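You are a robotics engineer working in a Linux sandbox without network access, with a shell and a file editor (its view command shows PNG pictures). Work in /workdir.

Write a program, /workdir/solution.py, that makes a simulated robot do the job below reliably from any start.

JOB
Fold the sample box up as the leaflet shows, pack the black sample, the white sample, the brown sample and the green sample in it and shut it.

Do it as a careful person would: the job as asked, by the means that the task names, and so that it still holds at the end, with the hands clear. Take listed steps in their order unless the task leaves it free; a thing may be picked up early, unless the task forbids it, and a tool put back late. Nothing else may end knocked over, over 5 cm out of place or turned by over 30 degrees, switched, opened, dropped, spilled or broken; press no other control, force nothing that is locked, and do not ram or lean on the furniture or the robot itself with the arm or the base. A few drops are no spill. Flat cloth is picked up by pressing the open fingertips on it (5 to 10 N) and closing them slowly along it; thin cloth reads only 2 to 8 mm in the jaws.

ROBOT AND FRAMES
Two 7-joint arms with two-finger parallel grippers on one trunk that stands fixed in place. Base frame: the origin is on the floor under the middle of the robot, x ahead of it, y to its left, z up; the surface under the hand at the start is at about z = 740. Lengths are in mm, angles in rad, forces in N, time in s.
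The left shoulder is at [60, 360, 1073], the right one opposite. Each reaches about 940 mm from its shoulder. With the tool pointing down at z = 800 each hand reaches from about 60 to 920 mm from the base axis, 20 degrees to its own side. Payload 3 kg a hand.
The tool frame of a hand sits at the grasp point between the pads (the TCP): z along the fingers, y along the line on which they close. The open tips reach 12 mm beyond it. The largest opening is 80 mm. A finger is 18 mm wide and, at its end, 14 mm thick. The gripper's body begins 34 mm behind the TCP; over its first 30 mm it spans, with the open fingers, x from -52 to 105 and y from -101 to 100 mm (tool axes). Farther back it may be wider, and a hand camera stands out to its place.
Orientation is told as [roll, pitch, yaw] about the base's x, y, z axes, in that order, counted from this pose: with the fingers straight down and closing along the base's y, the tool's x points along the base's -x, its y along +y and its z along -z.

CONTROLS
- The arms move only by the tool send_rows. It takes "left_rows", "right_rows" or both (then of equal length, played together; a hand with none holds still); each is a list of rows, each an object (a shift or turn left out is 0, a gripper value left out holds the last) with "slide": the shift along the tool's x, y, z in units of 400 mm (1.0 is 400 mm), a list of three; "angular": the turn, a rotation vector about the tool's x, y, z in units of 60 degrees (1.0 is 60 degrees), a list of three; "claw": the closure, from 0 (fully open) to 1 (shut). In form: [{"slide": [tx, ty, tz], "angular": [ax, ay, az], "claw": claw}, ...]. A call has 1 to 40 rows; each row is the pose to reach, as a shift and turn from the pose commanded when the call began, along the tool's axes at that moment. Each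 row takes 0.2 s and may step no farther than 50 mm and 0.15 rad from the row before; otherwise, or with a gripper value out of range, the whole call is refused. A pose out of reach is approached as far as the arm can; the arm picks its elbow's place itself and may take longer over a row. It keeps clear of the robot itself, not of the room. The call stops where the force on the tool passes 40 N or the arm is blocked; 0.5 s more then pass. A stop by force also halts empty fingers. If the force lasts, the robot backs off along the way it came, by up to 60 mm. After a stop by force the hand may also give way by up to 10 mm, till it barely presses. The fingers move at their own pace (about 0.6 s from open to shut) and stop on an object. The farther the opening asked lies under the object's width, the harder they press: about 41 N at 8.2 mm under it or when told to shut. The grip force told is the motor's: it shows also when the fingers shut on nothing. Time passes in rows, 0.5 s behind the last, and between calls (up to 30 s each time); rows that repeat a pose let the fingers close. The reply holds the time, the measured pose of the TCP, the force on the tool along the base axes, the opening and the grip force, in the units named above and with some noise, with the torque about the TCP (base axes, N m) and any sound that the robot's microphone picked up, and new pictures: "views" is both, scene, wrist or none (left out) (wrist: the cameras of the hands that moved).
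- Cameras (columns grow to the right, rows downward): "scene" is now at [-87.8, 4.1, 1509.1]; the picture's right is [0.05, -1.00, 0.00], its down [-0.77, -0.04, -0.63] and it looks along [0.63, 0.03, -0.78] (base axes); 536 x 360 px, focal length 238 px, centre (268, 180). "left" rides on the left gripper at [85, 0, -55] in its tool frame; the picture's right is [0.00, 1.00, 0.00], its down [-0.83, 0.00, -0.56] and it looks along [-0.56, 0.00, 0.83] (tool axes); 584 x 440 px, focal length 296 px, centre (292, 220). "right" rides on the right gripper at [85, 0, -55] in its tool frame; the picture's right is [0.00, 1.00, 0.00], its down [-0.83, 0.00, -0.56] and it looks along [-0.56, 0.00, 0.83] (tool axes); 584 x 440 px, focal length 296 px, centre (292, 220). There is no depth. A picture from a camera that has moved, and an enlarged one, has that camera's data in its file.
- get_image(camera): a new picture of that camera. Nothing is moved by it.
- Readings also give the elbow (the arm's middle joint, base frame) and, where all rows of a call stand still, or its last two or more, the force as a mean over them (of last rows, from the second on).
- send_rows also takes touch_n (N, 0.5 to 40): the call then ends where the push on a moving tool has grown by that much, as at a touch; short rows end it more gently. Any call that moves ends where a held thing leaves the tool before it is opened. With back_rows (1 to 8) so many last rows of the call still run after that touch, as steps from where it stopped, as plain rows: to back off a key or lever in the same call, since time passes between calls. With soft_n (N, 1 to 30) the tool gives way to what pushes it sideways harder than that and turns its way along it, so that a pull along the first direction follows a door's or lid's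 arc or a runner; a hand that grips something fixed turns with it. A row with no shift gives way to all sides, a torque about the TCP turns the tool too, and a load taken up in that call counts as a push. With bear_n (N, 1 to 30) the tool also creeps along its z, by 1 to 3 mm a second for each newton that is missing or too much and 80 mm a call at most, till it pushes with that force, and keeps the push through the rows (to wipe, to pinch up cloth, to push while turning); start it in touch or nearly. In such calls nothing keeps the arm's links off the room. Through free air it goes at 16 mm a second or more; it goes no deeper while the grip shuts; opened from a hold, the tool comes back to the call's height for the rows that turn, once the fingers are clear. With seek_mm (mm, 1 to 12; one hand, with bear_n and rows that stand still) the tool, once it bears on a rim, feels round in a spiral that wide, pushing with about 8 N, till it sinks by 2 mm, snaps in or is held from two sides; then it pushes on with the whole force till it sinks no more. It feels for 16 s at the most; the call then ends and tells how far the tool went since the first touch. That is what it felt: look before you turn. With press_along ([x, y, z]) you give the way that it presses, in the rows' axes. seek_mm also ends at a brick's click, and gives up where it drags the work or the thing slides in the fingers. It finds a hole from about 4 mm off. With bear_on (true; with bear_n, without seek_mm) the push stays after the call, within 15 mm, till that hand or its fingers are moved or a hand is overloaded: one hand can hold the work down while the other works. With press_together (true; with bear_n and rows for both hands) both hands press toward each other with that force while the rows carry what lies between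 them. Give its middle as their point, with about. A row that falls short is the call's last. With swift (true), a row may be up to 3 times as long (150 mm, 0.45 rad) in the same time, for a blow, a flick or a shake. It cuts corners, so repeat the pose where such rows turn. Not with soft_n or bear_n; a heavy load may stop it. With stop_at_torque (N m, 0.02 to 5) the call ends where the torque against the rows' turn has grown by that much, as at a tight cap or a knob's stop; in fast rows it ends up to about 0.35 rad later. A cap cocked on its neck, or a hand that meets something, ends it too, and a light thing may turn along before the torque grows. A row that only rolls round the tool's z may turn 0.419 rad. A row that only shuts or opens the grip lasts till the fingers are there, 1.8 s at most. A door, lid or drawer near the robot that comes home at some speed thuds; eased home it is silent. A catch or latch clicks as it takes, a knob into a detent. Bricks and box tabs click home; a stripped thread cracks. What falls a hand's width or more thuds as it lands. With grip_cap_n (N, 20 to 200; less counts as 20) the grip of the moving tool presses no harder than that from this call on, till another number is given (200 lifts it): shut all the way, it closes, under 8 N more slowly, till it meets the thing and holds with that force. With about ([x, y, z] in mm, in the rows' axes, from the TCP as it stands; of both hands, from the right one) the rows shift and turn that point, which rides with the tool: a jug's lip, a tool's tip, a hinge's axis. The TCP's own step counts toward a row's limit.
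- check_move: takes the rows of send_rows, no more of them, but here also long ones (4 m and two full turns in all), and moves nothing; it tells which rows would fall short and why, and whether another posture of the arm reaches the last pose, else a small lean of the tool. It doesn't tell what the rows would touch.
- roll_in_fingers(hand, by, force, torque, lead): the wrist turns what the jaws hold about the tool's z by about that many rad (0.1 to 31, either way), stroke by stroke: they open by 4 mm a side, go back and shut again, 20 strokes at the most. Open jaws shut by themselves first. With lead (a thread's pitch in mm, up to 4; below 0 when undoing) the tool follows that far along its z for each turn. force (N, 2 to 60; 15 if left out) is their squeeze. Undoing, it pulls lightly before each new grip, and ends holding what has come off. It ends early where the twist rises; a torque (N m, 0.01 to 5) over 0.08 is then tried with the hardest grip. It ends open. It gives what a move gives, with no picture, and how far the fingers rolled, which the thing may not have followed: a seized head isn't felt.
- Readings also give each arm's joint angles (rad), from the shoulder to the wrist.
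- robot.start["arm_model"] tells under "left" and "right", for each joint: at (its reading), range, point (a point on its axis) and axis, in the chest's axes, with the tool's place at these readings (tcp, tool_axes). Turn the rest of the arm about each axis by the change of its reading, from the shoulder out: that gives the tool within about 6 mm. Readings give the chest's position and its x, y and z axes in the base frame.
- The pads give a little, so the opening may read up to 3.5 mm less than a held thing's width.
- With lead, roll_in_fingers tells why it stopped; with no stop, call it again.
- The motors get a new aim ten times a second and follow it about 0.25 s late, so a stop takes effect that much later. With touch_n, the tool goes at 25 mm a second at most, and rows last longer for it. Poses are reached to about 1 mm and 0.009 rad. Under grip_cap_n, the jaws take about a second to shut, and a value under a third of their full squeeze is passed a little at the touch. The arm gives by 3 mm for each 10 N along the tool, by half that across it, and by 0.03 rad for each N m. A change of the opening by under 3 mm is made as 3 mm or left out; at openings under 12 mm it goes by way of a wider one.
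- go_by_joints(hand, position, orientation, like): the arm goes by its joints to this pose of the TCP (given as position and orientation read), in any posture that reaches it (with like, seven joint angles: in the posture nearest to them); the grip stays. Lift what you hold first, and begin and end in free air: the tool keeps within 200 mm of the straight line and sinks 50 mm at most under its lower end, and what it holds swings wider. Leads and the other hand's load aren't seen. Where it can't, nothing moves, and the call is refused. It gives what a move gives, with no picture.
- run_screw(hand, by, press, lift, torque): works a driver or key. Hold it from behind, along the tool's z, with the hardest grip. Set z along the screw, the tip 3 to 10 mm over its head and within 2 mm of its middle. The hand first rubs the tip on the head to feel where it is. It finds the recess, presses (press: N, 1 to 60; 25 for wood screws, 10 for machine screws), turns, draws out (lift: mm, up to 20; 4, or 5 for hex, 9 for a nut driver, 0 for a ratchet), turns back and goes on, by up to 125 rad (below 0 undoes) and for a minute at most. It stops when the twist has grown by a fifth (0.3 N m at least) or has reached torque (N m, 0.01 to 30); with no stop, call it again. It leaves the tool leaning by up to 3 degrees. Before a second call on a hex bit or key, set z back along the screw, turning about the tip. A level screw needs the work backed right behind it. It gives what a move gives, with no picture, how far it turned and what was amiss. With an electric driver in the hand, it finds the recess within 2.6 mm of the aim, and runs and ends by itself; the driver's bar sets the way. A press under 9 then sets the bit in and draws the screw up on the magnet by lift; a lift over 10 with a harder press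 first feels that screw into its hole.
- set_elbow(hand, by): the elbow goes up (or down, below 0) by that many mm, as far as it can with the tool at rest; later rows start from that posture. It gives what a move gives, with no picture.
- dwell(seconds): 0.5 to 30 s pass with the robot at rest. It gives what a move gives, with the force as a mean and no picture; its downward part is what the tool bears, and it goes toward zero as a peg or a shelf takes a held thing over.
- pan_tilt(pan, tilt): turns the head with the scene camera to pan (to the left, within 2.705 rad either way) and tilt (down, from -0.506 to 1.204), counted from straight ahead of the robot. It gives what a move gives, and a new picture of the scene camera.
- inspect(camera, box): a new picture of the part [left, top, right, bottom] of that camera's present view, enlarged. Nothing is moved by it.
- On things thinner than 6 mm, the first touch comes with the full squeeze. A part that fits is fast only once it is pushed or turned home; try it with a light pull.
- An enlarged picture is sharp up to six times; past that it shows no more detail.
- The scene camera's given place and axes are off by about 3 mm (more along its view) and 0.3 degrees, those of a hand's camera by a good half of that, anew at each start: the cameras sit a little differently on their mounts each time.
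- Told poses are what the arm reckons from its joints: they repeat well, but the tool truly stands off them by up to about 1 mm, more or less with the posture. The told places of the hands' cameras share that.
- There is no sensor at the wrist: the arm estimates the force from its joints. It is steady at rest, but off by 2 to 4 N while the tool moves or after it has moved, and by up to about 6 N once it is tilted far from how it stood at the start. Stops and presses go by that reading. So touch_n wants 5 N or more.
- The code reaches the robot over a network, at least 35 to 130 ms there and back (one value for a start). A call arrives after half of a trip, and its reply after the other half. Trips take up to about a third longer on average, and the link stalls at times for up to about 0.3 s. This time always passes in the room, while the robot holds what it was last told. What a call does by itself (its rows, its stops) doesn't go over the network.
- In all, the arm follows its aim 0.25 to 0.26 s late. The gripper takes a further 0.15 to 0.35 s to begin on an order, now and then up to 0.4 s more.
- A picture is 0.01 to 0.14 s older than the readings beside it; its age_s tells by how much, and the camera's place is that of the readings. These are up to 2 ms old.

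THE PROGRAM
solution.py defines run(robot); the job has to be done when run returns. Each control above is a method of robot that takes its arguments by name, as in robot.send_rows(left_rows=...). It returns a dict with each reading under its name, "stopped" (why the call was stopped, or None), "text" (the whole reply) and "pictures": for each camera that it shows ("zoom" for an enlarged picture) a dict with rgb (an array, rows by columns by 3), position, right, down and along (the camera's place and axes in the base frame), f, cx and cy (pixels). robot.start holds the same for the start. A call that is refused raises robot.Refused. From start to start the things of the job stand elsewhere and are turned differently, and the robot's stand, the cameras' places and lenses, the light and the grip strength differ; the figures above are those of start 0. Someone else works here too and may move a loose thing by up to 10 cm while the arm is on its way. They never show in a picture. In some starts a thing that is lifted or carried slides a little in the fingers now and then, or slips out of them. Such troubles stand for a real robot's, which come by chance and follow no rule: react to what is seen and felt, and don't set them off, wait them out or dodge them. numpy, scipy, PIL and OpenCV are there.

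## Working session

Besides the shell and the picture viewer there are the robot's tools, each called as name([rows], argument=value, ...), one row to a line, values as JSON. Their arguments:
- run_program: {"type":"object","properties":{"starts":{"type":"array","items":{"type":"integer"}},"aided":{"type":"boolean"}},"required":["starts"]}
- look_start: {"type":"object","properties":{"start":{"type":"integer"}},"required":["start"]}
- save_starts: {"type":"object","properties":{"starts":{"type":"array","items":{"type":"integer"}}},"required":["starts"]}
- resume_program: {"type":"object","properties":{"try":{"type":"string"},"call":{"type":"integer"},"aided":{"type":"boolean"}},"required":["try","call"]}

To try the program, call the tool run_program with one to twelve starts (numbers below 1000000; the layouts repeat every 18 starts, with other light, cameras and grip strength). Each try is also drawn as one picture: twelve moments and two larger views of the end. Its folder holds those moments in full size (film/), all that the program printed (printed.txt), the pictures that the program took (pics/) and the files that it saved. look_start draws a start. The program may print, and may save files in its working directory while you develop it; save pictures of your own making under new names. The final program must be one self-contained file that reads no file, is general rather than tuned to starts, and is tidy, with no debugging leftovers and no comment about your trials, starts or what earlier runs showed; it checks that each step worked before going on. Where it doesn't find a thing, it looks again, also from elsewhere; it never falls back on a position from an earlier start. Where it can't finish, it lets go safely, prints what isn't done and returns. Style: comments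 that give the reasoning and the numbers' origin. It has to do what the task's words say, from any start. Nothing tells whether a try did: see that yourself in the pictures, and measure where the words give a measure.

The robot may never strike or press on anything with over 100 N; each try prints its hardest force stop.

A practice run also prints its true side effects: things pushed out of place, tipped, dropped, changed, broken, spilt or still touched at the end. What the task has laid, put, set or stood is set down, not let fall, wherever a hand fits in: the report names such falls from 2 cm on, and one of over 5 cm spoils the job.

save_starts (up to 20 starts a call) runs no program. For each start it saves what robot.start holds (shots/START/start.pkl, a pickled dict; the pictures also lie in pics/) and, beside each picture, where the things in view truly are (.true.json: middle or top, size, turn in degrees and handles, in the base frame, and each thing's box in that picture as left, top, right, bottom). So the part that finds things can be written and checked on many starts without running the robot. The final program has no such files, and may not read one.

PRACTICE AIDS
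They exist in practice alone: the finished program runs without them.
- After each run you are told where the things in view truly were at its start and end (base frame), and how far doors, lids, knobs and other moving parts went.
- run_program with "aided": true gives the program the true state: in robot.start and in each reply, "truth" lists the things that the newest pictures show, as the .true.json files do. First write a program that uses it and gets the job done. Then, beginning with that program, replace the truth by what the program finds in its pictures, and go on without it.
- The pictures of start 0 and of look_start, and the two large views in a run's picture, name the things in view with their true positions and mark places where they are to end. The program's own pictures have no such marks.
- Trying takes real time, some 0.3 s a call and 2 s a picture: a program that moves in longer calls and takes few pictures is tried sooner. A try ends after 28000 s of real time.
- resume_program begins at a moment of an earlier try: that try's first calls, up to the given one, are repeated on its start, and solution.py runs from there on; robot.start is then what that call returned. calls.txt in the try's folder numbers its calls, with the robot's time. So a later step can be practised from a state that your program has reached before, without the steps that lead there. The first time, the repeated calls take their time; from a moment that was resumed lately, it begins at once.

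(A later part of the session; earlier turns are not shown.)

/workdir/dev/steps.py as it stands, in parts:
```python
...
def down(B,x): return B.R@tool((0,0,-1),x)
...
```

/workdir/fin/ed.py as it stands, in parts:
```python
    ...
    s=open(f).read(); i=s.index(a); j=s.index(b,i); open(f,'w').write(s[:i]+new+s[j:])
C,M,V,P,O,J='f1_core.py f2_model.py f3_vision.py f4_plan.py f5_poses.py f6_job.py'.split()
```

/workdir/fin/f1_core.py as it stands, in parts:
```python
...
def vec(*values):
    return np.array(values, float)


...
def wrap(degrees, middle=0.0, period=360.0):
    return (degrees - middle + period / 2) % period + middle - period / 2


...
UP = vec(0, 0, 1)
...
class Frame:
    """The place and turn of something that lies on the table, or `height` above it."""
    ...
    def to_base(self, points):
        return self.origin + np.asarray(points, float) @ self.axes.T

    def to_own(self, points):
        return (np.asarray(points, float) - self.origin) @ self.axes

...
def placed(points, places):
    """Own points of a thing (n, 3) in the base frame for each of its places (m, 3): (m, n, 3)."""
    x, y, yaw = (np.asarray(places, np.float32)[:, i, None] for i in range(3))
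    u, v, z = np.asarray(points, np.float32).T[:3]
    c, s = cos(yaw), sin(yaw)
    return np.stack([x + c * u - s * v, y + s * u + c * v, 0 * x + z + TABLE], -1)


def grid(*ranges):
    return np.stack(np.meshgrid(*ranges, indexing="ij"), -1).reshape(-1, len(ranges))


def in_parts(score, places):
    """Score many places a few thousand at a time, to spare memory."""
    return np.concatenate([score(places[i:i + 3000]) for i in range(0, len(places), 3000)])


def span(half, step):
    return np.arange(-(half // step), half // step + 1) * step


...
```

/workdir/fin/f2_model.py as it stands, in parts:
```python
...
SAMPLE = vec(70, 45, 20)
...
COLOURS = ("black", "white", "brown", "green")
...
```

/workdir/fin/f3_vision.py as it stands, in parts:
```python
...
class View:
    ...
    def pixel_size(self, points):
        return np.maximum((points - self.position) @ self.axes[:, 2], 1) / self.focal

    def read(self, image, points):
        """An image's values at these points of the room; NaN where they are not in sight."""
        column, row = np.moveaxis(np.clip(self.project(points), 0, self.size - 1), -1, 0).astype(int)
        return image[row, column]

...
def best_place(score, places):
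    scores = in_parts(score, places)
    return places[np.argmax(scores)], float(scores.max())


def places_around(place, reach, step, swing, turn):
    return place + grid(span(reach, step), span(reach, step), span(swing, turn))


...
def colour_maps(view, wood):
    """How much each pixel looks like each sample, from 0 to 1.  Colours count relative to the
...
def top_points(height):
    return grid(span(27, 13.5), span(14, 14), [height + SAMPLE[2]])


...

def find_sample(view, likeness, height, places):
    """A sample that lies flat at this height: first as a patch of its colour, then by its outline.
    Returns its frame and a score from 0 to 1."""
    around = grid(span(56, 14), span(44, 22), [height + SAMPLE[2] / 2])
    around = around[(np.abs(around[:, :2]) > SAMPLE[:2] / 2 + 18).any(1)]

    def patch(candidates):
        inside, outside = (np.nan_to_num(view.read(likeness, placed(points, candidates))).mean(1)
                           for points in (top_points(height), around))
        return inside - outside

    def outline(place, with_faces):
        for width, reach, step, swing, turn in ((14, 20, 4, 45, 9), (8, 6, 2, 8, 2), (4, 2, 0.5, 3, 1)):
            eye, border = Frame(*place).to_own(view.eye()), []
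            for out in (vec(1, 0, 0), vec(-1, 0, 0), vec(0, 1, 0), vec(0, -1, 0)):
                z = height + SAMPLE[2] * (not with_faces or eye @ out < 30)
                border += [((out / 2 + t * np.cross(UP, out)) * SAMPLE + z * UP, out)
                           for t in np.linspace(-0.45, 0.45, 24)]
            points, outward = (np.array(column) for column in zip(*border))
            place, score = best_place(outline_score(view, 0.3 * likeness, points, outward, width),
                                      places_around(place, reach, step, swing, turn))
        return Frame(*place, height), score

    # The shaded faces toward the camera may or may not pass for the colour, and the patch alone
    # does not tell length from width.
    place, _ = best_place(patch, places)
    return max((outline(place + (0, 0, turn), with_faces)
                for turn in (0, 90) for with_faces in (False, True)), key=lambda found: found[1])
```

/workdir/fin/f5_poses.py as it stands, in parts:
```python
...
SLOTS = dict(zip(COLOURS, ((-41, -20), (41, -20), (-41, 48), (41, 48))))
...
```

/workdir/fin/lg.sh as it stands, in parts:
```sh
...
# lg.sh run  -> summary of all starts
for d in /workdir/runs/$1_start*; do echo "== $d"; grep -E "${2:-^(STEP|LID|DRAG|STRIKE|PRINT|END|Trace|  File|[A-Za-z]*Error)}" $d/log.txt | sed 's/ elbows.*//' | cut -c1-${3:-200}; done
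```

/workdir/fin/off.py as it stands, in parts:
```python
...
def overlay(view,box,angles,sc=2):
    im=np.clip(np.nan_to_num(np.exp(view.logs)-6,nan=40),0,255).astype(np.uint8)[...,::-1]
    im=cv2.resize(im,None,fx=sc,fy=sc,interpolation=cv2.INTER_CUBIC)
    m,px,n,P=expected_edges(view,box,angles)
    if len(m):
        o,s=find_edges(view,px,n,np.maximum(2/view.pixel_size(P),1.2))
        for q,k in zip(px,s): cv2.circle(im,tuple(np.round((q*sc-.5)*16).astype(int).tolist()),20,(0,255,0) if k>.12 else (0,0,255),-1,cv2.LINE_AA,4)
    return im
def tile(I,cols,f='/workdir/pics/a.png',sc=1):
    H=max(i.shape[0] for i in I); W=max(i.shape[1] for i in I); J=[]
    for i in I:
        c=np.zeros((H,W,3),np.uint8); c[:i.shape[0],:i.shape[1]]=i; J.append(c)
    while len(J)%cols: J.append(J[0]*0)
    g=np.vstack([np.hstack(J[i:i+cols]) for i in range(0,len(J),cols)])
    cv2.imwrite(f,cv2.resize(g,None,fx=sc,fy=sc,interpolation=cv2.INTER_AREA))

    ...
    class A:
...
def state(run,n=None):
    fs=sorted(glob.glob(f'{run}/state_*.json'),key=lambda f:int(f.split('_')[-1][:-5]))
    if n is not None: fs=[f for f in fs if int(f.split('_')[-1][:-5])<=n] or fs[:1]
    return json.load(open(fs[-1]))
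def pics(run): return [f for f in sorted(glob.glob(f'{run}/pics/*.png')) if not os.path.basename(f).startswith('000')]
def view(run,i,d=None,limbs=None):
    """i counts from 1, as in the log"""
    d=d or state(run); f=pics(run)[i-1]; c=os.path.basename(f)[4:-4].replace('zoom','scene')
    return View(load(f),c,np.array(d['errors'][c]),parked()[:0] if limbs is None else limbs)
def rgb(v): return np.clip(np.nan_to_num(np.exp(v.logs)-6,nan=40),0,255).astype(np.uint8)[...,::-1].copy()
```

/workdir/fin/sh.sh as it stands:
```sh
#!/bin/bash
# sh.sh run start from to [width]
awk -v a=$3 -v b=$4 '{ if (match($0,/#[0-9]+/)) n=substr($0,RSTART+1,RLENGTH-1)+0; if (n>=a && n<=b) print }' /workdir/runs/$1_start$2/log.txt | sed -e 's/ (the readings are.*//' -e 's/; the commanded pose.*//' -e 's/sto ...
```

resume_program(try="069_start41", call=176, aided=true)

```text
start 41: the program ran to its end; ended at 540 s after 150 calls; force stops 0; side effects: none; picture: runs/075_start41/film.png
truly, at the start (base frame, mm): sample box middle [479.0, 236.0, 741.0], turned -106.0 degrees; sample middle [294.0, -76.0, 762.0], turned -68.0 degrees; sample box inside top [481.0, 235.0, 743.0], turned -106.0 degrees; sample middle [368.0, -51.0, 762.0], turned -75.0 degrees; sample middle [442.0, -25.0, 762.0], turned -73.0 degrees; sample middle [516.0, 0.0, 762.0], turned -66.0 degrees; sample board middle [405.0, -38.0, 746.0], turned -71.0 degrees; sample box left side middle [513.0, 354.0, 741.0], turned to 0.0 degrees (shut 90.0, open 0.0); sample box left back ear middle [612.0, 326.0, 741.0], turned to 0.0 degrees (shut 90.0, open 0.0); sample box left front ear middle [412.0, 383.0, 741.0], turned to -0.0 degrees (shut 90.0, open 0.0); sample box back wall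 middle [579.0, 208.0, 741.0], turned to -0.0 degrees (shut 90.0, open 0.0); sample box front wall middle [380.0, 264.0, 741.0], turned to -0.0 degrees (shut 90.0, open 0.0); sample box wall top middle [356.0, 271.0, 741.0], turned to -0.0 degrees (shut 90.0, open 0.0); sample box right back ear middle [544.0, 90.0, 741.0], turned to 0.0 degrees (shut 90.0, open 0.0); sample box inner wall middle [333.0, 278.0, 741.0], turned to 0.0 degrees (shut 90.0, open 0.0); sample box right side middle [445.0, 117.0, 741.0], turned to 0.0 degrees (shut 90.0, open 0.0)
truly, at the end (base frame, mm): sample box middle [383.0, 183.0, 742.0], turned -84.0 degrees; sample middle [294.0, -77.0, 762.0], turned -70.0 degrees; sample box inside top [385.0, 183.0, 743.0], turned -84.0 degrees; sample middle [369.0, -54.0, 762.0], turned -77.0 degrees; sample middle [443.0, -31.0, 762.0], turned -75.0 degrees; sample middle [517.0, -7.0, 762.0], turned -68.0 degrees; sample box left side middle [373.0, 284.0, 763.0], turned to 90.0 degrees (shut 90.0, open 0.0); box leaflet middle [716.0, 613.0, 873.0], turned -104.0 degrees; sample box left back ear middle [453.0, 267.0, 763.0], turned to 89.7 degrees (shut 90.0, open 0.0); sample box left lid wing middle [575.0, 317.0, 742.0], turned to 0.1 degrees (shut 90.0, open 0.0); sample box left front ear middle [298.0, 248.0, 763.0], turned to 89.6 degrees (shut 90.0, open 0.0); sample box back wall middle [486.0, 193.0, 742.0], turned to -0.2 degrees (shut 90.0, open 0.0); sample box wall top middle [305.0, 174.0, 785.0], turned to 81.0 degrees (shut 90.0, open 0.0); sample box inner wall middle [309.0, 175.0, 764.0], turned to 97.9 degrees (shut 90.0, open 0.0); sample box front wall middle [302.0, 174.0, 763.0], turned to 89.4 degrees (shut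 90.0, open 0.0); sample box lid middle [584.0, 203.0, 741.0], turned to 0.2 degrees (shut 90.0, open 0.0)
truly, parts that move: sample box left side turns from 90 (shut) to 0 (open) degrees: 0 at the start, 0 to 91.8 on the way, 90 at the end; sample box left back ear turns from 90 (shut) to 0 (open) degrees: 0 at the start, 0 to 90.1 on the way, 89.7 at the end; sample box left front ear turns from 90 (shut) to 0 (open) degrees: -0 at the start, -0 to 99.4 on the way, 89.6 at the end; sample box back wall turns from 90 (shut) to 0 (open) degrees: -0 at the start, -1 to 0.4 on the way, -0.2 at the end; sample box front wall turns from 90 (shut) to 0 (open) degrees: -0 at the start, -0 to 91.1 on the way, 89.4 at the end; sample box wall top turns from 90 (shut) to 0 (open) degrees: -0 at the start, -0 to 98.9 on the way, 81 at the end; sample box right back ear turns from 90 (shut) to 0 (open) degrees: 0 at the start, 0 to 89.7 on the way, 89.4 at the end; sample box inner wall turns from 90 (shut) to 0 (open) degrees: 0 at the start, 0 to 109.2 on the way, 97.9 at the end
Trouble with the front wall: forced
Trouble with the front wall: forced
```

```bash
cd /workdir/fin; ./sh.sh 075 41 197 400 120 | sed -e 's/{[^}]*}//' | grep -vE "^  #[0-9]+ [0-9]+ [0-9]* +R\(|go_by|AROUND" | head -100
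```

```text
  #197 364 2  L(-24.6,-204.3,13.3) F(-2,-5,-0) w39.2 pin28  
  #198 365 2  L(-24.7,-203.6,13.4) F(-4,-9,3) w38.8 pin28  
  #199 368 12  L(-25.0,-186.0,63.4) F(-4,-5,1) w39.2 pin27  
  #200 370 9  L(-25.0,-210.5,19.0) F(-1,-1,2) w40.0 pin27  
 LOOK #202 p9 share (0.87) (572.0,153.7,-100.3) err (-2.0,1.7,-0.3) fw 7/6, wt nan/1, iw nan/1, ls 85/85, lfe 87/88, lbe
  #203 379 37  L(-24.4,-96.7,59.4) F(2,-3,0) w40.0 pin28  
   TRUTH fw 70, wt 63, iw 10, ls 85, rs 84, lfe 88, rfe 86
 LOOK #206 p12 share (0.85) (572.8,153.7,-100.3) err (-1.2,0.7,0.7) fw 74/70, wt nan/63, iw nan/10, ls 85/85, lfe 87/88,
  #207 381 9  L(-24.4,-77.2,47.1) F(-0,1,5) w32.8 pin27  
   TRUTH fw 86, wt 84, iw 10, ls 88, rs 87, lfe 92, rfe 93
PRINT #208 Trouble with the front wall: forced
  #210 384 3  L(-24.9,-77.3,73.9) F(-1,-2,-3) w32.0 STOP row 3 (left hand): the held thing left the tool
  #211 384 1  L(-23.8,-77.9,89.9) F(-1,-0,-3) w32.0  
  #213 392 24  L(-368.4,-243.4,190.0) F(-1,-1,-1) w0.0 R(734.1,-43.2,190.5) F(0,-1,-0) w0.0  
 LOOK #217 p16 share (0.29,0.74) (630.3,141.9,-101.8) err (-1.7,1.9,0.2) fw 50/86, wt nan/44, iw nan/2, ls 85/85, lfe 87
STEP #220 t=395 front wall [left, right] room 27
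  #221 401 22  L(-23.3,-214.0,89.9) F(0,-1,1) w40.0 R(57.7,41.5,89.6) F(-1,-0,0) w0.0  
 LOOK #224 p21 share (0.70) (629.7,141.7,-101.6) err (-2.3,1.7,0.4) fw 50/45, wt nan/44, iw nan/2, ls 85/85, lfe 87/88, 
  #230 410 2  L(-22.9,-214.1,62.3) F(-1,1,-0) w40.0 pin29  
  #231 413 9  L(-23.3,-214.9,20.2) F(-0,-1,-0) w40.0 pin28  
  #232 421 40  L(-22.9,-92.2,50.7) F(-0,-1,2) w40.0 pin27  
  #233 422 2  L(-22.6,-83.3,50.8) F(-2,-4,1) w39.8 pin26  
   TRUTH fw 91, wt 65, iw 4, ls 85, rs 84, lfe 97, rfe 99
 LOOK #236 p24 share (0.93) (633.3,143.0,-101.7) err (-0.7,1.0,0.3) fw 74/91, wt nan/65, iw nan/4, ls 85/85, lfe 87/97, 
  #237 424 4  L(-21.5,-79.6,48.7) F(1,-4,7) w32.0 pin28  
   TRUTH fw 91, wt 76, iw 10, ls 86, rs 86, lfe 99, rfe 100
  #239 425 3  L(-21.7,-78.7,46.6) F(2,-7,13) w32.2 pin27  
   TRUTH fw 91, wt 84, iw 12, ls 89, rs 89, lfe 99, rfe 100
  #241 427 7  L(-22.8,-64.3,36.8) F(-1,-1,4) w38.2 pin28  
   TRUTH fw 91, wt 99, iw 26, ls 92, rs 92, lfe 94, rfe 94
  #243 429 4  L(-23.0,-66.3,32.2) F(-2,1,4) w33.6 pin28  
   TRUTH fw 91, wt 99, iw 37, ls 92, rs 92, lfe 93, rfe 93
  #245 430 3  L(-23.1,-68.3,28.5) F(-1,0,4) w29.8 pin28  
   TRUTH fw 91, wt 99, iw 46, ls 92, rs 92, lfe 93, rfe 92
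  #247 431 3  L(-23.1,-70.2,26.7) F(-1,3,2) w25.2 pin28  
   TRUTH fw 91, wt 99, iw 54, ls 92, rs 92, lfe 92, rfe 91
PRINT #248 Trouble with the front wall: forced
  #250 434 4  L(-23.8,-71.1,89.9) F(-1,2,-1) w24.8  
  #252 441 24  L(-361.1,-312.3,189.8) F(1,1,-0) w0.0 R(737.1,-82.1,189.4) F(-0,0,-1) w0.0  
 LOOK #253 p31 share (0.77) (631.0,145.7,-102.5) err (-1.0,1.7,0.5) fw 50/91, wt nan/57, iw nan/27, ls 85/85, lfe 87/88,
STEP #256 t=441 front wall [left, right] room 26
  #257 447 22  L(-22.7,-213.3,89.9) F(-2,0,-1) w40.0 R(57.3,42.3,89.8) F(0,-1,0) w0.0  
 LOOK #260 p36 share (0.74) (632.0,145.1,-102.2) err (-0.0,1.1,0.8) fw 50/52, wt nan/57, iw nan/27, ls 85/85, lfe 87/88,
  #266 456 2  L(-22.9,-214.0,62.1) F(0,0,0) w40.0 pin28  
  #267 459 9  L(-24.0,-213.9,20.2) F(-0,-1,1) w40.0 pin29  
  #268 467 40  L(-22.8,-91.8,49.5) F(-1,0,-2) w40.0 pin28  
  #269 468 2  L(-23.3,-82.5,49.9) F(-0,1,0) w40.0 pin28  
   TRUTH fw 74, wt 70, iw 29, ls 85, rs 84, lfe 88, rfe 88
 LOOK #272 p39 share (0.93) (632.6,147.0,-102.3) err (-0.4,1.0,0.7) fw 74/74, wt nan/70, iw nan/29, ls 85/85, lfe 87/88,
  #273 470 3  L(-22.8,-78.4,47.1) F(0,-2,4) w32.4 pin28  
   TRUTH fw 84, wt 70, iw 33, ls 85, rs 85, lfe 89, rfe 89
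  #275 471 3  L(-22.8,-76.2,41.1) F(-1,-1,1) w32.2 pin27  
   TRUTH fw 86, wt 80, iw 37, ls 88, rs 88, lfe 89, rfe 89
  #277 473 7  L(-23.1,-64.8,34.8) F(-0,3,2) w38.6 pin28  
   TRUTH fw 87, wt 88, iw 43, ls 89, rs 89, lfe 89, rfe 89
  #279 474 4  L(-23.2,-66.5,30.7) F(-0,0,2) w32.8 pin28  
   TRUTH fw 88, wt 92, iw 48, ls 89, rs 89, lfe 89, rfe 89
  #281 476 3  L(-23.0,-69.3,27.5) F(-0,3,4) w29.0 pin28  
   TRUTH fw 88, wt 97, iw 52, ls 90, rs 90, lfe 90, rfe 90
  #283 477 3  L(-23.2,-70.6,26.0) F(-1,3,3) w25.4 pin28  
   TRUTH fw 88, wt 98, iw 57, ls 90, rs 90, lfe 90, rfe 90
  #287 481 2  L(-23.6,-72.3,25.9) F(0,0,2) w15.8  
  #288 482 2  L(-23.5,-77.8,25.9) F(-2,1,3) w12.6  
  #289 483 2  L(-24.0,-78.9,26.0) F(1,-1,1) w11.6  
  #290 484 2  L(-23.3,-77.8,25.9) F(0,-1,4) w9.2  
  #291 485 2  L(-23.0,-77.8,25.7) F(-1,1,3) w9.6  
  #292 486 2  L(-22.9,-76.9,25.1) F(0,-2,5) w10.4  
  #293 487 2  L(-23.0,-77.5,25.0) F(-1,0,3) w9.6  
  #294 488 2  L(-23.1,-78.6,25.1) F(-1,2,2) w9.4  
  #295 489 2  L(-23.1,-79.4,25.0) F(-1,1,3) w9.4  
  #296 490 2  L(-23.1,-80.1,24.7) F(-2,4,-1) w10.2  
  #297 491 2  L(-23.2,-79.1,24.6) F(-2,0,-0) w9.6  
  #298 493 2  L(-22.9,-79.3,24.7) F(-2,1,-1) w9.4  heard: click, click
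  #299 494 2  L(-22.5,-78.5,25.4) F(-3,-2,3) w9.6  
  #300 495 2  L(-22.4,-77.5,25.1) F(-0,-0,4) w10.4  
  #301 496 2  L(-23.0,-78.2,24.8) F(0,0,-1) w9.6  
  #302 497 2  L(-22.9,-80.1,24.2) F(2,1,-1) w9.4  
  #303 498 4  L(-23.0,-79.0,24.2) F(1,1,-2) w30.4  
  #304 500 5  L(-22.5,-79.8,109.8) F(-1,1,1) w30.4  
 LOOK #306 p47 share (0.95) (631.1,148.3,-102.3) err (-0.9,1.3,-0.3) fw 91/89, wt 80/81, iw 99/98, ls 84/89, lfe 90/90, 
  #308 507 24  L(-352.3,-313.4,189.7) F(-2,-0,-1) w0.0 R(741.2,-73.3,191.4) F(-1,0,-1) w0.0  
 LOOK #310 p48 share (0.89) (630.9,148.3,-102.1) err (-1.1,1.3,-0.1) fw 91/89, wt 80/81, iw 99/98, ls 84/89, lfe 90/90, 
DRAG #313 left (-104,10,32) (631,148,-102) -> (381,178,-84)
  #314 517 14  L(-105.6,11.5,89.6) F(1,1,0) w30.0  
 LOOK #316 p52 share (0.92) (630.9,148.3,-102.2) err (-1.1,1.3,-0.2) fw 91/89, wt 80/81, iw 99/98, ls 84/89, lfe 90/90, 
  #317 519 2  L(-105.8,11.1,61.6) F(-2,1,-2) w30.0  
  #318 521 6  L(-105.7,10.6,30.7) F(-2,-1,0) w30.0  
  #319 524 3  L(-105.5,10.7,30.8) F(-2,-1,0) w2.8  
  #320 531 34  L(-79.5,-272.1,31.6) F(-1,1,-2) w2.8  
  #321 533 3  L(-104.9,11.5,31.6) F(-0,-0,-1) w29.8  
  #322 534 3  L(-104.4,10.9,89.3) F(-1,-0,-1) w29.8  
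  #323 537 11  L(-378.5,59.1,190.7) F(0,0,0) w0.0  
 LOOK #325 p53 share (0.92) (382.2,184.2,-84.0) err (-0.8,1.2,0.0) fw 91/89, wt 80/81, iw 99/98, ls 89/90, lfe 90/90, lb
STEP #326 t=540 flap [left, right] room 19
END #326 t=540 real=264 [front wall, left ears, left side, right ears, right side]
```

```bash
cd /workdir/fin; grep -nE "^STEP" ../runs/069_start49/log.txt | cut -c1-70 | tail -8; awk '/STEP.*black sample/{f=1} f' ../runs/069_start49/log.txt | sed -e 's/ (the readings are.*//' -e 's/; the commanded pose.*//' -e 's/stopped in //' -e "s/'//g" -e 's/send_ //' -e 's/ elbows.*//' -e 's/ cpu.*//' -e 's/ fw 9.*//' | cut -c1-200 | head -48
```

```text
195:STEP #226 t=424 flap ['left', 'right'] room 32 elbows (-25,536,133
226:STEP #261 t=496 right wing ['right', 'left'] room 43 elbows (-29,5
256:STEP #295 t=550 left wing ['left', 'right'] room 50 elbows (-27,53
287:STEP #331 t=606 black sample ['right'] room 19 elbows (-24,535,133
303:STEP #350 t=634 white sample ['right'] room 19 elbows (-25,535,133
340:STEP #397 t=695 white sample ['right'] room 21 elbows (-25,535,133
344:STEP #403 t=695 white sample ['right'] room 23 elbows (-25,535,133
348:STEP #409 t=695 white sample ['right'] room 23 elbows (-25,535,133
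STEP #331 t=606 black sample [right] room 19
  #332 610 9  R(262.3,146.7,150.1) F(1,-2,1) w61.9  
  #334 611 3  R(262.0,146.6,62.1) F(-1,-1,1) w61.9  
  #335 614 8 {touch_n: 10} R(261.2,146.9,26.9) F(1,-1,1) w61.9  
  #336 616 3 {grip_cap_n: 200} R(261.2,146.8,27.1) F(2,-1,2) w44.8  
  #337 617 3  R(260.6,146.2,71.3) F(2,1,-1) w44.8  
  #338 620 12  R(-34.5,-20.8,70.4) F(3,-0,-0) w44.8  
 LOOK #339 p88 share (0.76) (402.8,9.4,-79.6) err (0.8,-0.6,0.4) fw 89/89, wt 80/81, iw 99/98, flap 100/101, ls 89/90, lfe 90/90, lbe 89/87, lw 56/56, rs 88/89, rfe 90/90, rbe 89/87, rw 58/58
  #340 623 7 {touch_n: 6} R(-34.4,-20.7,41.4) F(-1,-0,-2) w44.8  
  #341 625 9 {touch_n: 6} R(-35.9,-20.1,17.9) F(1,0,1) w44.8 STOP row 9 (right hand): the force on the tool changed by as much as was asked
  #342 627 3  R(-35.9,-20.2,17.9) F(0,1,1) w49.8  
  #343 628 4  R(-35.8,-20.0,90.1) F(1,-0,-0) w49.8  
  #344 633 18  R(559.3,-103.0,191.8) F(1,1,-0) w0.0  
  #345 634 go_by  {hand: right} L(-542.3,96.6,189.7) F(-0,0,-1) w0.0 R(559.3,-105.4,190.0) F(2,1,0) w0.0  
 LOOK #346 p89 share (0.84) (402.5,9.6,-79.7) err (0.5,-1.4,0.3) fw 89/89, wt 80/81, iw 99/98, flap 100/101, ls 89/90, lfe 90/90, lbe 89/87, lw 56/56, rs 88/89, rfe 90/90, rbe 89/87, rw 58/58
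 AROUND p91 leaflet (761,462,-100) (757,466,-100) board (480,-200,76) edge (285,100,0) samples wh(517,-201,74) br(440,-188,77) gr(364,-173,84) (1,1,1)
STEP #350 t=634 white sample [right] room 19
  #351 638 9  R(224.5,79.4,151.8) F(1,0,1) w61.6  
  #353 639 3  R(223.8,80.5,64.0) F(-1,-1,0) w61.6  
  #354 641 8 {touch_n: 10} R(224.1,80.2,28.5) F(0,-1,2) w61.6  
  #355 643 3 {grip_cap_n: 200} R(224.1,80.2,28.5) F(0,-1,2) w44.8  
  #356 644 3  R(224.2,80.2,72.4) F(2,-0,-2) w44.8  
  #357 646 8  R(62.7,-3.5,73.0) F(1,1,-0) w24.7 STOP row 7 (right hand): the held thing left the tool
PRINT #357 Trouble with the white sample: row 7 (right hand): the held thing left the tool
  #358 648 3  R(62.3,-3.4,73.1) F(0,1,-0) w30.0  
  #359 649 1  R(63.0,-3.4,89.7) F(2,0,-0) w30.0  
  #360 653 14  R(559.0,-102.6,190.2) F(1,-1,-0) w0.0  
  #361 654 go_by  {hand: right} L(-542.1,96.1,189.6) F(-1,1,-1) w0.0 R(560.3,-104.0,190.0) F(2,-0,-1) w0.0  
 LOOK #364 p95 share (0.30,0.83) (393.3,32.4,-77.0) err (0.3,-0.6,0.0) fw 89/89, wt 80/81, iw 99/98, flap 100/101, ls 89/90, lfe 90/90, lbe 89/87, lw 56/56, rs 88/89, rfe 90/90, rbe 89/87, rw 58/58
 AROUND p98 leaflet (761,462,-100) (757,466,-100) board (476,-196,78) edge (285,100,0) samples br(439,-189,80) gr(365,-174,85) (1,1)
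DRAG #369 left (-102,10,32) (393,32,-77) -> (403,2,-95)
  #370 662 14  L(-101.4,10.8,90.6) F(-1,0,-0) w30.0  
 LOOK #372 p100 share (0.89) (393.5,32.3,-77.0) err (0.5,-0.7,-0.0) fw 89/89, wt 80/81, iw 99/98, flap 100/101, ls 89/90, lfe 90/90, lbe 89/87, lw 56/56, rs 88/89, rfe 90/90, rbe 89/87, rw 58/58
  #373 663 2  L(-102.3,10.6,62.5) F(-2,1,1) w30.0  
  #374 665 6 {touch_n: 12} L(-101.5,10.5,35.3) F(-1,-0,1) w30.0 STOP row 6 (left hand): the force on the tool changed by as much as was asked
PRINT #374 Trouble with the white sample: the left hand met something on its way
  #375 666 3  L(-101.6,9.7,90.0) F(-1,1,-1) w30.0  
  #376 671 14  L(-512.5,124.4,190.1) F(-1,0,-1) w0.0  
  #377 673 go_by  {hand: left} L(-512.8,124.6,189.9) F(-0,1,-1) w0.0 R(578.8,-126.8,190.1) F(1,-1,1) w0.0  
 LOOK #378 p101 share (0.84) (393.3,32.4,-77.0) err (0.3,-0.6,0.0) fw 89/89, wt 80/81, iw 99/98, flap 100/101, ls 89/90, lfe 90/90, lbe 89/87, lw 56/56, rs 88/89, rfe 90/90, rbe 89/87, rw 58/58
 AROUND p104 leaflet (761,460,-99) (757,466,-100) board (476,-196,78) edge (285,100,0) samples br(439,-190,80) gr(364,-174,86) (1,1)
DRAG #383 left (-102,10,32) (393,32,-77) -> (403,2,-95)
  #384 679 14  L(-102.5,8.7,92.0) F(-0,1,0) w30.0  
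 LOOK #386 p106 share (0.89) (393.6,32.4,-77.0) err (0.6,-0.6,0.0) fw 89/89, wt 80/81, iw 99/98, flap 100/101, ls 89/90, lfe 90/90, lbe 89/87, lw 56/56, rs 88/89, rfe 90/90, rbe 89/87, rw 58/58
  #387 681 2  L(-102.7,8.6,63.6) F(-1,1,1) w30.0  
  #388 683 6 {touch_n: 12} L(-102.1,9.2,34.8) F(-1,3,5) w30.0  
  #389 685 3 {grip_cap_n: 20} L(-102.4,8.6,33.8) F(-1,1,-1) w3.0  
  #390 688 7  L(-63.2,42.9,33.7) F(-3,3,-1) w3.0  
```

```bash
cd /workdir/fin; python3 - <<'EOF'
from off import *
I=[]
for run,i in (('069_start49',95),('069_start49',97)):
    I.append(cv2.imread(pics('/workdir/runs/'+run)[i-1]))
import re
for run in ('069_start45','069_start41'):
    L=[l for l in open(f'/workdir/runs/{run}/log.txt') if 'AROUND' in l]
    n=int(re.search(r'p(\d+)',L[-2 if '41' in run else -1]).group(1)); print(L[-1][:200])
    P=pics('/workdir/runs/'+run)
    I.append(cv2.imread(P[n-1])); I.append(cv2.imread(P[n-3]))
tile(I,3,sc=0.9)
EOF
```

```text
 AROUND p117 leaflet (751,540,-100) (750,543,-101) board (660,-128,-116) edge (281,105,1) samples gr(754,-177,-110) (21) cpu 0.2

 AROUND p113 leaflet (714,612,-102) (716,613,-104) board (396,-44,-72) edge (240,100,0) samples  () cpu 0.1
```

View /workdir/pics/a.png

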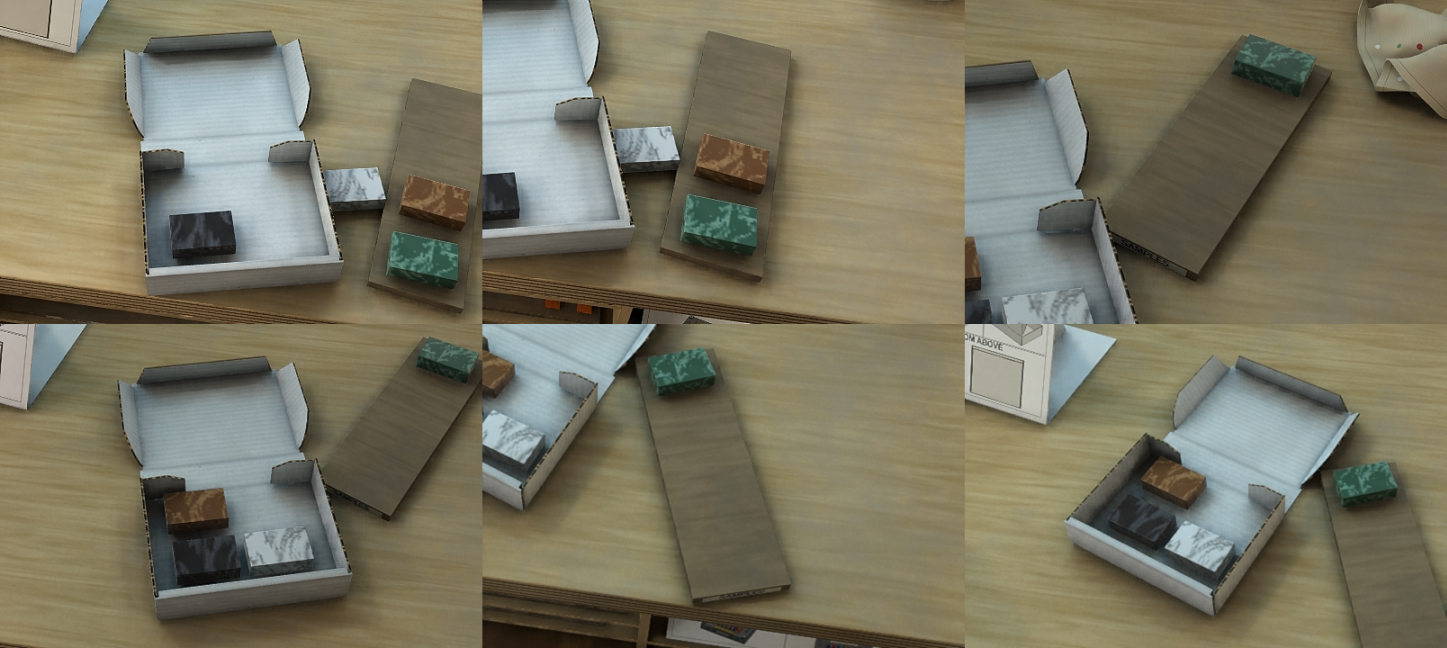

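```bash
cd /workdir/fin; awk '/STEP.*left wing/{f=1} f' ../runs/069_start38/log.txt | grep -E "LOOK|STEP|PRINT" | sed -e 's/ fw .*//' -e 's/ elbows.*//'| cut -c1-120 | head -16; python3 - <<'EOF'
from off import *
import re
run='/workdir/runs/069_start38'
L=open(run+'/log.txt').read().split('\n'); k=[i for i,l in enumerate(L) if l.startswith('STEP') and 'black' in l][0]
a=[l for l in L[:k] if 'LOOK' in l][-1]; b=[l for l in L[k:] if 'LOOK' in l][0]
n=int(re.search(r'#(\d+)',L[k]).group(1)); d=state(run,n); I=[]
for l,back in ((a,0),(b,4)):
    p=int(re.search(r' p(\d+)',l).group(1))-back; v=view(run,p,d); I.append(overlay(v,Frame(*d['box']),d['angles']))
tile(I,2,sc=0.75)
EOF
```

```text
STEP #299 t=535 left wing ['left', 'right'] room 47
 LOOK #303 p81 share (0.76) (445.2,34.3,-81.5) err (0.2,-1.7,-0.5)
 LOOK #325 p83 share (0.81) (448.2,31.8,-80.8) err (1.2,-2.2,0.2)
 LOOK #331 p84 share (0.74) (446.1,32.1,-81.0) err (1.1,-1.9,-0.0)
STEP #335 t=590 black sample ['right'] room 29
 LOOK #347 p92 share (0.56,0.58,0.51) (446.1,32.1,-81.0) err (1.1,-1.9,-0.0)
PRINT #350 Trouble with the black sample: the box is not to be seen in the shape that it should have
 LOOK #354 p93 share (0.74) (445.9,32.3,-81.0) err (0.9,-1.7,-0.0)
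STEP #358 t=619 black sample ['right'] room 29
 LOOK #370 p101 share (0.50,0.53,0.50) (445.9,32.3,-81.0) err (0.9,-1.7,-0.0)
PRINT #373 Trouble with the black sample: the box is not to be seen in the shape that it should have
 LOOK #377 p102 share (0.74) (446.0,32.3,-81.0) err (1.0,-1.7,-0.0)
STEP #381 t=648 black sample ['right'] room 29
 LOOK #393 p110 share (0.55,0.54,0.50) (446.0,32.3,-81.0) err (1.0,-1.7,-0.0)
PRINT #396 Trouble with the black sample: the box is not to be seen in the shape that it should have
 LOOK #400 p111 share (0.74) (445.8,32.4,-81.0) err (0.8,-1.6,-0.0)
```

View /workdir/pics/a.png

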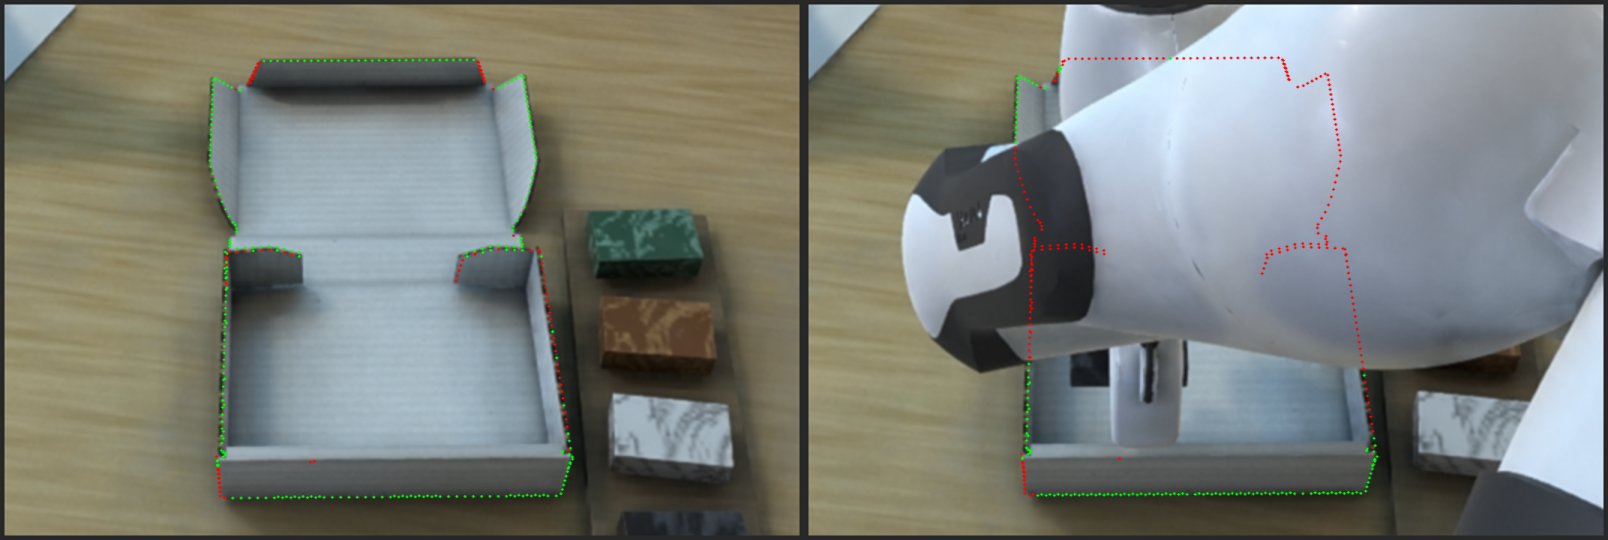

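```bash
cd /workdir/fin; cat > t9.py <<'EOF'
from off import *
import re
def veins(view,at):
    px=float(view.pixel_size(at)); light=np.nan_to_num(view.logs[...,1],nan=4)
    fine=np.abs(cv2.GaussianBlur(light,(0,0),1/px)-cv2.GaussianBlur(light,(0,0),4/px))
    k=2*int(11/px)+1
    return cv2.medianBlur(np.clip(fine*2000,0,255).astype(np.uint8),k)/2000
I=[]
for run,sel in (('069_start49',None),('069_start45',-1),('069_start41',-2),('069_start39',-2),('069_start50',-2),('069_start44',-2)):
    R='/workdir/runs/'+run; L=[l for l in open(R+'/log.txt') if 'AROUND' in l]
    n=95 if sel is None else int(re.search(r'p(\d+)',L[sel]).group(1))-2
    d=state(R); v=view(R,n,d); box=Frame(*d['box'])
    m=veins(v,box.origin)
    w=colour_maps(v,np.array(d['wood']))['white']
    pts=box.to_base(top_points(3)+(41,-20,0)); print(run,v.pixel_size(box.origin),np.round(np.percentile(v.read(m,pts),[10,50,90]),3).tolist(),np.round(np.percentile(v.read(m,box.to_base(grid(span(70,10),np.arange(140,250,10),[3]))),[50,90,100]),3).tolist(), np.nanmean(v.read(w,pts)))
    I+=[rgb(v),cv2.cvtColor(np.clip(m/0.06*255*np.nan_to_num(w),0,255).astype(np.uint8),cv2.COLOR_GRAY2BGR)]
tile(I,4,sc=0.72)
EOF
python3 t9.py
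```

```text
069_start49 1.0332196770252164 [0.005, 0.006, 0.031] [0.012, 0.044, 0.09] 1.0
069_start45 1.0222171798527095 [0.031, 0.04, 0.072] [0.006, 0.012, 0.022] 1.0
069_start41 1.1007327666067783 [0.036, 0.046, 0.1] [0.004, 0.008, 0.012] 1.0
069_start39 1.030843786182251 [0.031, 0.042, 0.093] [0.005, 0.014, 0.022] 1.0
069_start50 1.058350584147757 [0.038, 0.046, 0.067] [0.006, 0.01, 0.015] 1.0
069_start44 0.9697716495240534 [0.034, 0.044, 0.096] [0.006, 0.012, 0.017] 1.0
```

View /workdir/pics/a.png

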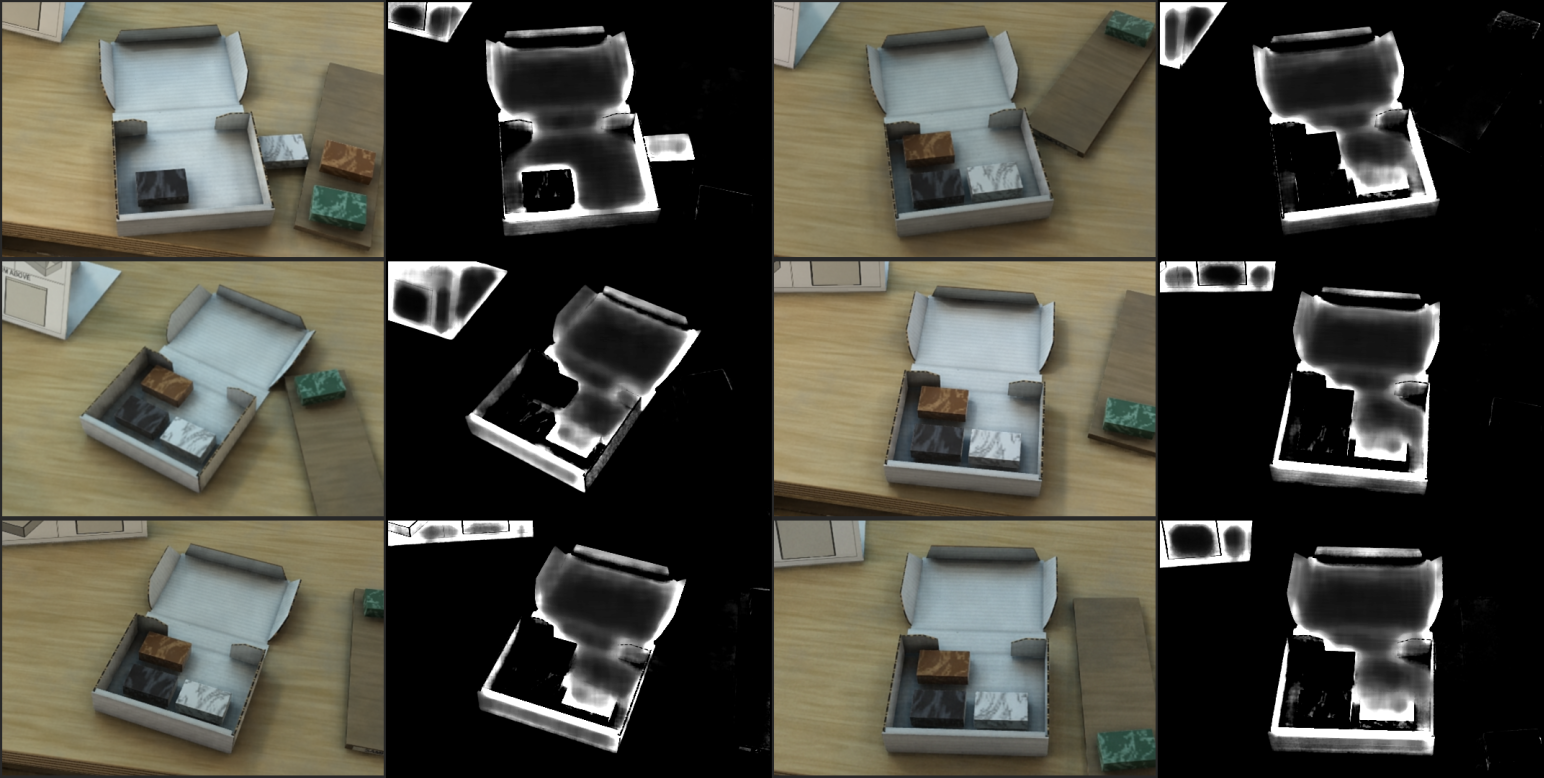

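```bash
cd /workdir/fin; cp f3_vision.py old/f3_pre_sample.py; cp f6_job.py old/f6_pre_sample.py; python3 - <<'EOF'
s=open('f3_vision.py').read(); i=s.index('def find_sample(')
s=s[:i]+'''def top_score(view, likeness, height, places):
    """From 0 to 1, how far a sample's top at these places has the colour, and is veined: points 7
    apart differ by a twentieth or more in brightness on stone, by a hundredth on card."""
    points = placed(grid(span(15, 7.5), span(28, 7), [height + SAMPLE[2]])[:, (1, 0, 2)], places)
    rough = np.nan_to_num(np.abs(np.diff(view.read(view.logs[..., 1], points))))
    return (np.nan_to_num(view.read(likeness, points)).mean(1)
            * np.minimum(np.median(rough, 1) / 0.04, 1))


def rim_score(view, height, width, places):
    """From 0 to 1, how far each edge of the top is a step in some colour, up or down.  One weak
    edge costs little, a missing one much: a shaded face may have almost the colour of the top."""
    steps = []
    for out in (vec(1, 0, 0), vec(-1, 0, 0), vec(0, 1, 0), vec(0, -1, 0)):
        rim = (out / 2 + np.linspace(-0.45, 0.45, 20)[:, None] * np.cross(UP, out) + UP) * SAMPLE
        apart = out * width * np.resize((1, 0.4, 0.7, 0.2), len(rim))[:, None]
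        inside, outside = (view.read(view.logs, placed(rim + height * UP + s * apart, places))
                           for s in (-1, 1))
        steps.append(np.abs(np.nan_to_num(np.clip(inside - outside, -0.3, 0.3)).mean(1)).max(1) / 0.3)
    return np.mean(np.sqrt(steps), 0) ** 2


def find_sample(view, likeness, height, places):
    """The best of these places for a sample that lies flat at this height, sharpened on finer
    grids, and its score."""
    def score(width):
        return lambda part: top_score(view, likeness, height, part) * rim_score(view, height, width, part)

    coloured = in_parts(lambda part: top_score(view, likeness, height, part), places)
    places = places[np.argsort(-coloured)[:3000]]
    found = []
    for place in places[np.argsort(-score(12)(places))[:4]]:
        for width, reach, step, swing, turn in ((7, 6, 2, 12, 4), (3.5, 2, 0.7, 3, 1)):
            place, best = best_place(score(width), places_around(place, reach, step, swing, turn))
        found.append((Frame(*place, height), best))
    return max(found, key=lambda one: one[1])
'''
open('f3_vision.py','w').write(s)
EOF
cat > t10.py <<'EOF'
from off import *
import re
rows=[]
def search(v,wood,c,near,h,reach):
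    return find_sample(v,colour_maps(v,wood)[c],h,places_around(near,reach,7,90,15))
t=time.time()
for R in sorted(glob.glob('/workdir/runs/069_start*')):
    log=open(R+'/log.txt').read().split('\n'); A=[(i,l) for i,l in enumerate(log) if 'AROUND' in l]; d=state(R); wood=np.array(d['wood']); out=[]
    # on the board
    i,l=A[0]; p=int(re.search(r'p(\d+)',l).group(1)); v=view(R,p,d)
    ref={k:vec(*map(float,x.split(','))) for k,x in re.findall(r'(bl|wh|br|gr)\(([^)]*)\)',l)}
    for c in COLOURS:
        if c[:2] in ref:
            f,s=search(v,wood,c,ref[c[:2]],12,60); e=f.place-ref[c[:2]]; out.append('%s %.2f (%.0f,%.0f,%.0f)'%(c[:2],s,e[0],e[1],wrap(e[2],0,180)))
    # in the box
    K=[i for i,l in enumerate(log) if l.startswith('STEP') and ' lid' in l]
    if K:
        l=[l for l in log[:K[0]] if 'LOOK' in l][-1]; p=int(re.search(r' p(\d+)',l).group(1)); dd=state(R,int(re.search(r'#(\d+)',log[K[0]]).group(1))); box=Frame(*map(float,re.search(r'\) \(([^)]*)\) err',l).group(1).split(',')))
        v=view(R,p,d); out.append('| box')
        for c in COLOURS:
            f,s=search(v,wood,c,box.place,3,110); e=box.to_own(f.origin)[:2]-SLOTS[c]; out.append('%s %.2f (%.0f,%.0f,%.0f)'%(c[:2],s,e[0],e[1],wrap(f.yaw-box.yaw,0,180)))
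    # empty box
    K=[i for i,l in enumerate(log) if l.startswith('STEP') and 'black' in l]
    if K:
        l=[l for l in log[:K[0]] if 'LOOK' in l][-1]; p=int(re.search(r' p(\d+)',l).group(1)); box=Frame(*map(float,re.search(r'\) \(([^)]*)\) err',l).group(1).split(',')))
        v=view(R,p,d); out.append('| empty')
        for c in COLOURS:
            f,s=search(v,wood,c,box.place,3,90); out.append('%.2f'%s)
    print(R[-2:],' '.join(out))
print(time.time()-t)
R='/workdir/runs/069_start49'; d=state(R,349); v=view(R,95,d); box=Frame(393.3,32.4,-77)
for h in (0,3,12):
    f,s=search(v,np.array(d['wood']),'white',box.place,h,220); print(h,box.to_own(f.origin),wrap(f.yaw-box.yaw,0,180),s)
EOF
python3 t10.py
```

```text
38 bl 0.72 (-4,1,-3) wh 0.93 (0,-2,0) br 0.79 (2,-3,0) gr 0.78 (4,-4,3) | empty 0.50 0.27 0.03 0.00
39 bl 0.92 (1,-0,-1) wh 1.00 (0,0,1) br 0.80 (-1,1,-1) gr 0.92 (0,1,1) | box bl 0.77 (-0,-0,-1) wh 0.99 (-1,-1,0) br 0.74 (-1,-1,-3) gr 0.72 (-2,-1,4) | empty 0.40 0.24 0.08 0.00
40 bl 0.71 (7,-4,2) wh 1.00 (5,-2,2) br 0.67 (3,-1,0) gr 0.87 (3,-1,-2) | box bl 0.71 (-2,1,2) wh 0.99 (-2,-0,0) br 0.80 (-3,-0,-1) gr 0.71 (0,1,2) | empty 0.29 0.32 0.15 0.01
41 bl 0.71 (-6,6,-2) wh 0.95 (-4,3,1) br 0.71 (-4,4,-2) gr 0.76 (0,1,2) | box bl 0.62 (29,-8,-88) wh 1.00 (3,-1,2) br 0.83 (-1,0,-4) gr 0.79 (-2,-0,4) | empty 0.38 0.26 0.09 0.00
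42 bl 0.71 (-4,3,-3) wh 0.95 (-3,0,0) br 0.75 (-1,1,-1) gr 0.69 (-4,6,3)
43 bl 0.94 (-7,-3,0) wh 0.90 (-6,-2,-2) br 0.89 (-5,-3,0) gr 0.89 (-6,-1,0) | box bl 0.88 (3,-2,-3) wh 1.00 (0,-2,0) br 0.82 (4,-3,-4) gr 0.61 (4,-4,0) | empty 0.45 0.26 0.05 0.01
44 bl 0.84 (-7,2,1) wh 0.99 (-6,1,-2) br 0.77 (-7,1,-2) gr 0.90 (-6,1,2) | box bl 0.80 (1,-1,-2) wh 1.00 (1,-1,1) br 0.77 (-0,-0,-4) gr 0.64 (-4,-0,4) | empty 0.41 0.28 0.08 0.01
45 bl 0.78 (4,-3,-2) wh 1.00 (8,-3,0) br 0.71 (6,-2,-3) gr 0.78 (10,-3,-1) | empty 0.51 0.29 0.14 0.01
46 bl 0.77 (-1,1,-2) wh 1.00 (-1,1,0) br 0.59 (20,-2,3) gr 0.62 (19,1,-2) | empty 0.47 0.28 0.06 0.00
47 bl 0.88 (-1,0,2) wh 0.98 (1,0,1) br 0.77 (1,-1,-1) gr 0.84 (1,2,-1) | box bl 0.65 (18,-3,-84) wh 1.00 (-1,-0,0) br 0.69 (2,1,-3) gr 0.75 (-1,-1,4) | empty 0.51 0.32 0.11 0.00
49 bl 0.91 (7,-3,-1) wh 1.00 (6,-3,-1) br 0.81 (7,-1,-1) gr 0.90 (6,-1,-1) | empty 0.51 0.31 0.14 0.00
50 bl 0.71 (0,-1,-2) wh 0.96 (1,-6,0) br 0.78 (19,-9,0) gr 0.71 (2,-3,0) | box bl 0.77 (2,0,-1) wh 1.00 (1,-0,1) br 0.67 (-0,1,-1) gr 0.66 (-1,0,6) | empty 0.51 0.36 0.10 0.00
12.358713388442993
0 [141.   28.3   0. ] 1.0 0.9370683169525847
3 [139.9  26.5   3. ] 1.0 0.9300616562475496
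12 [137.5  20.6  12. ] 2.0 0.8609268176017852
```

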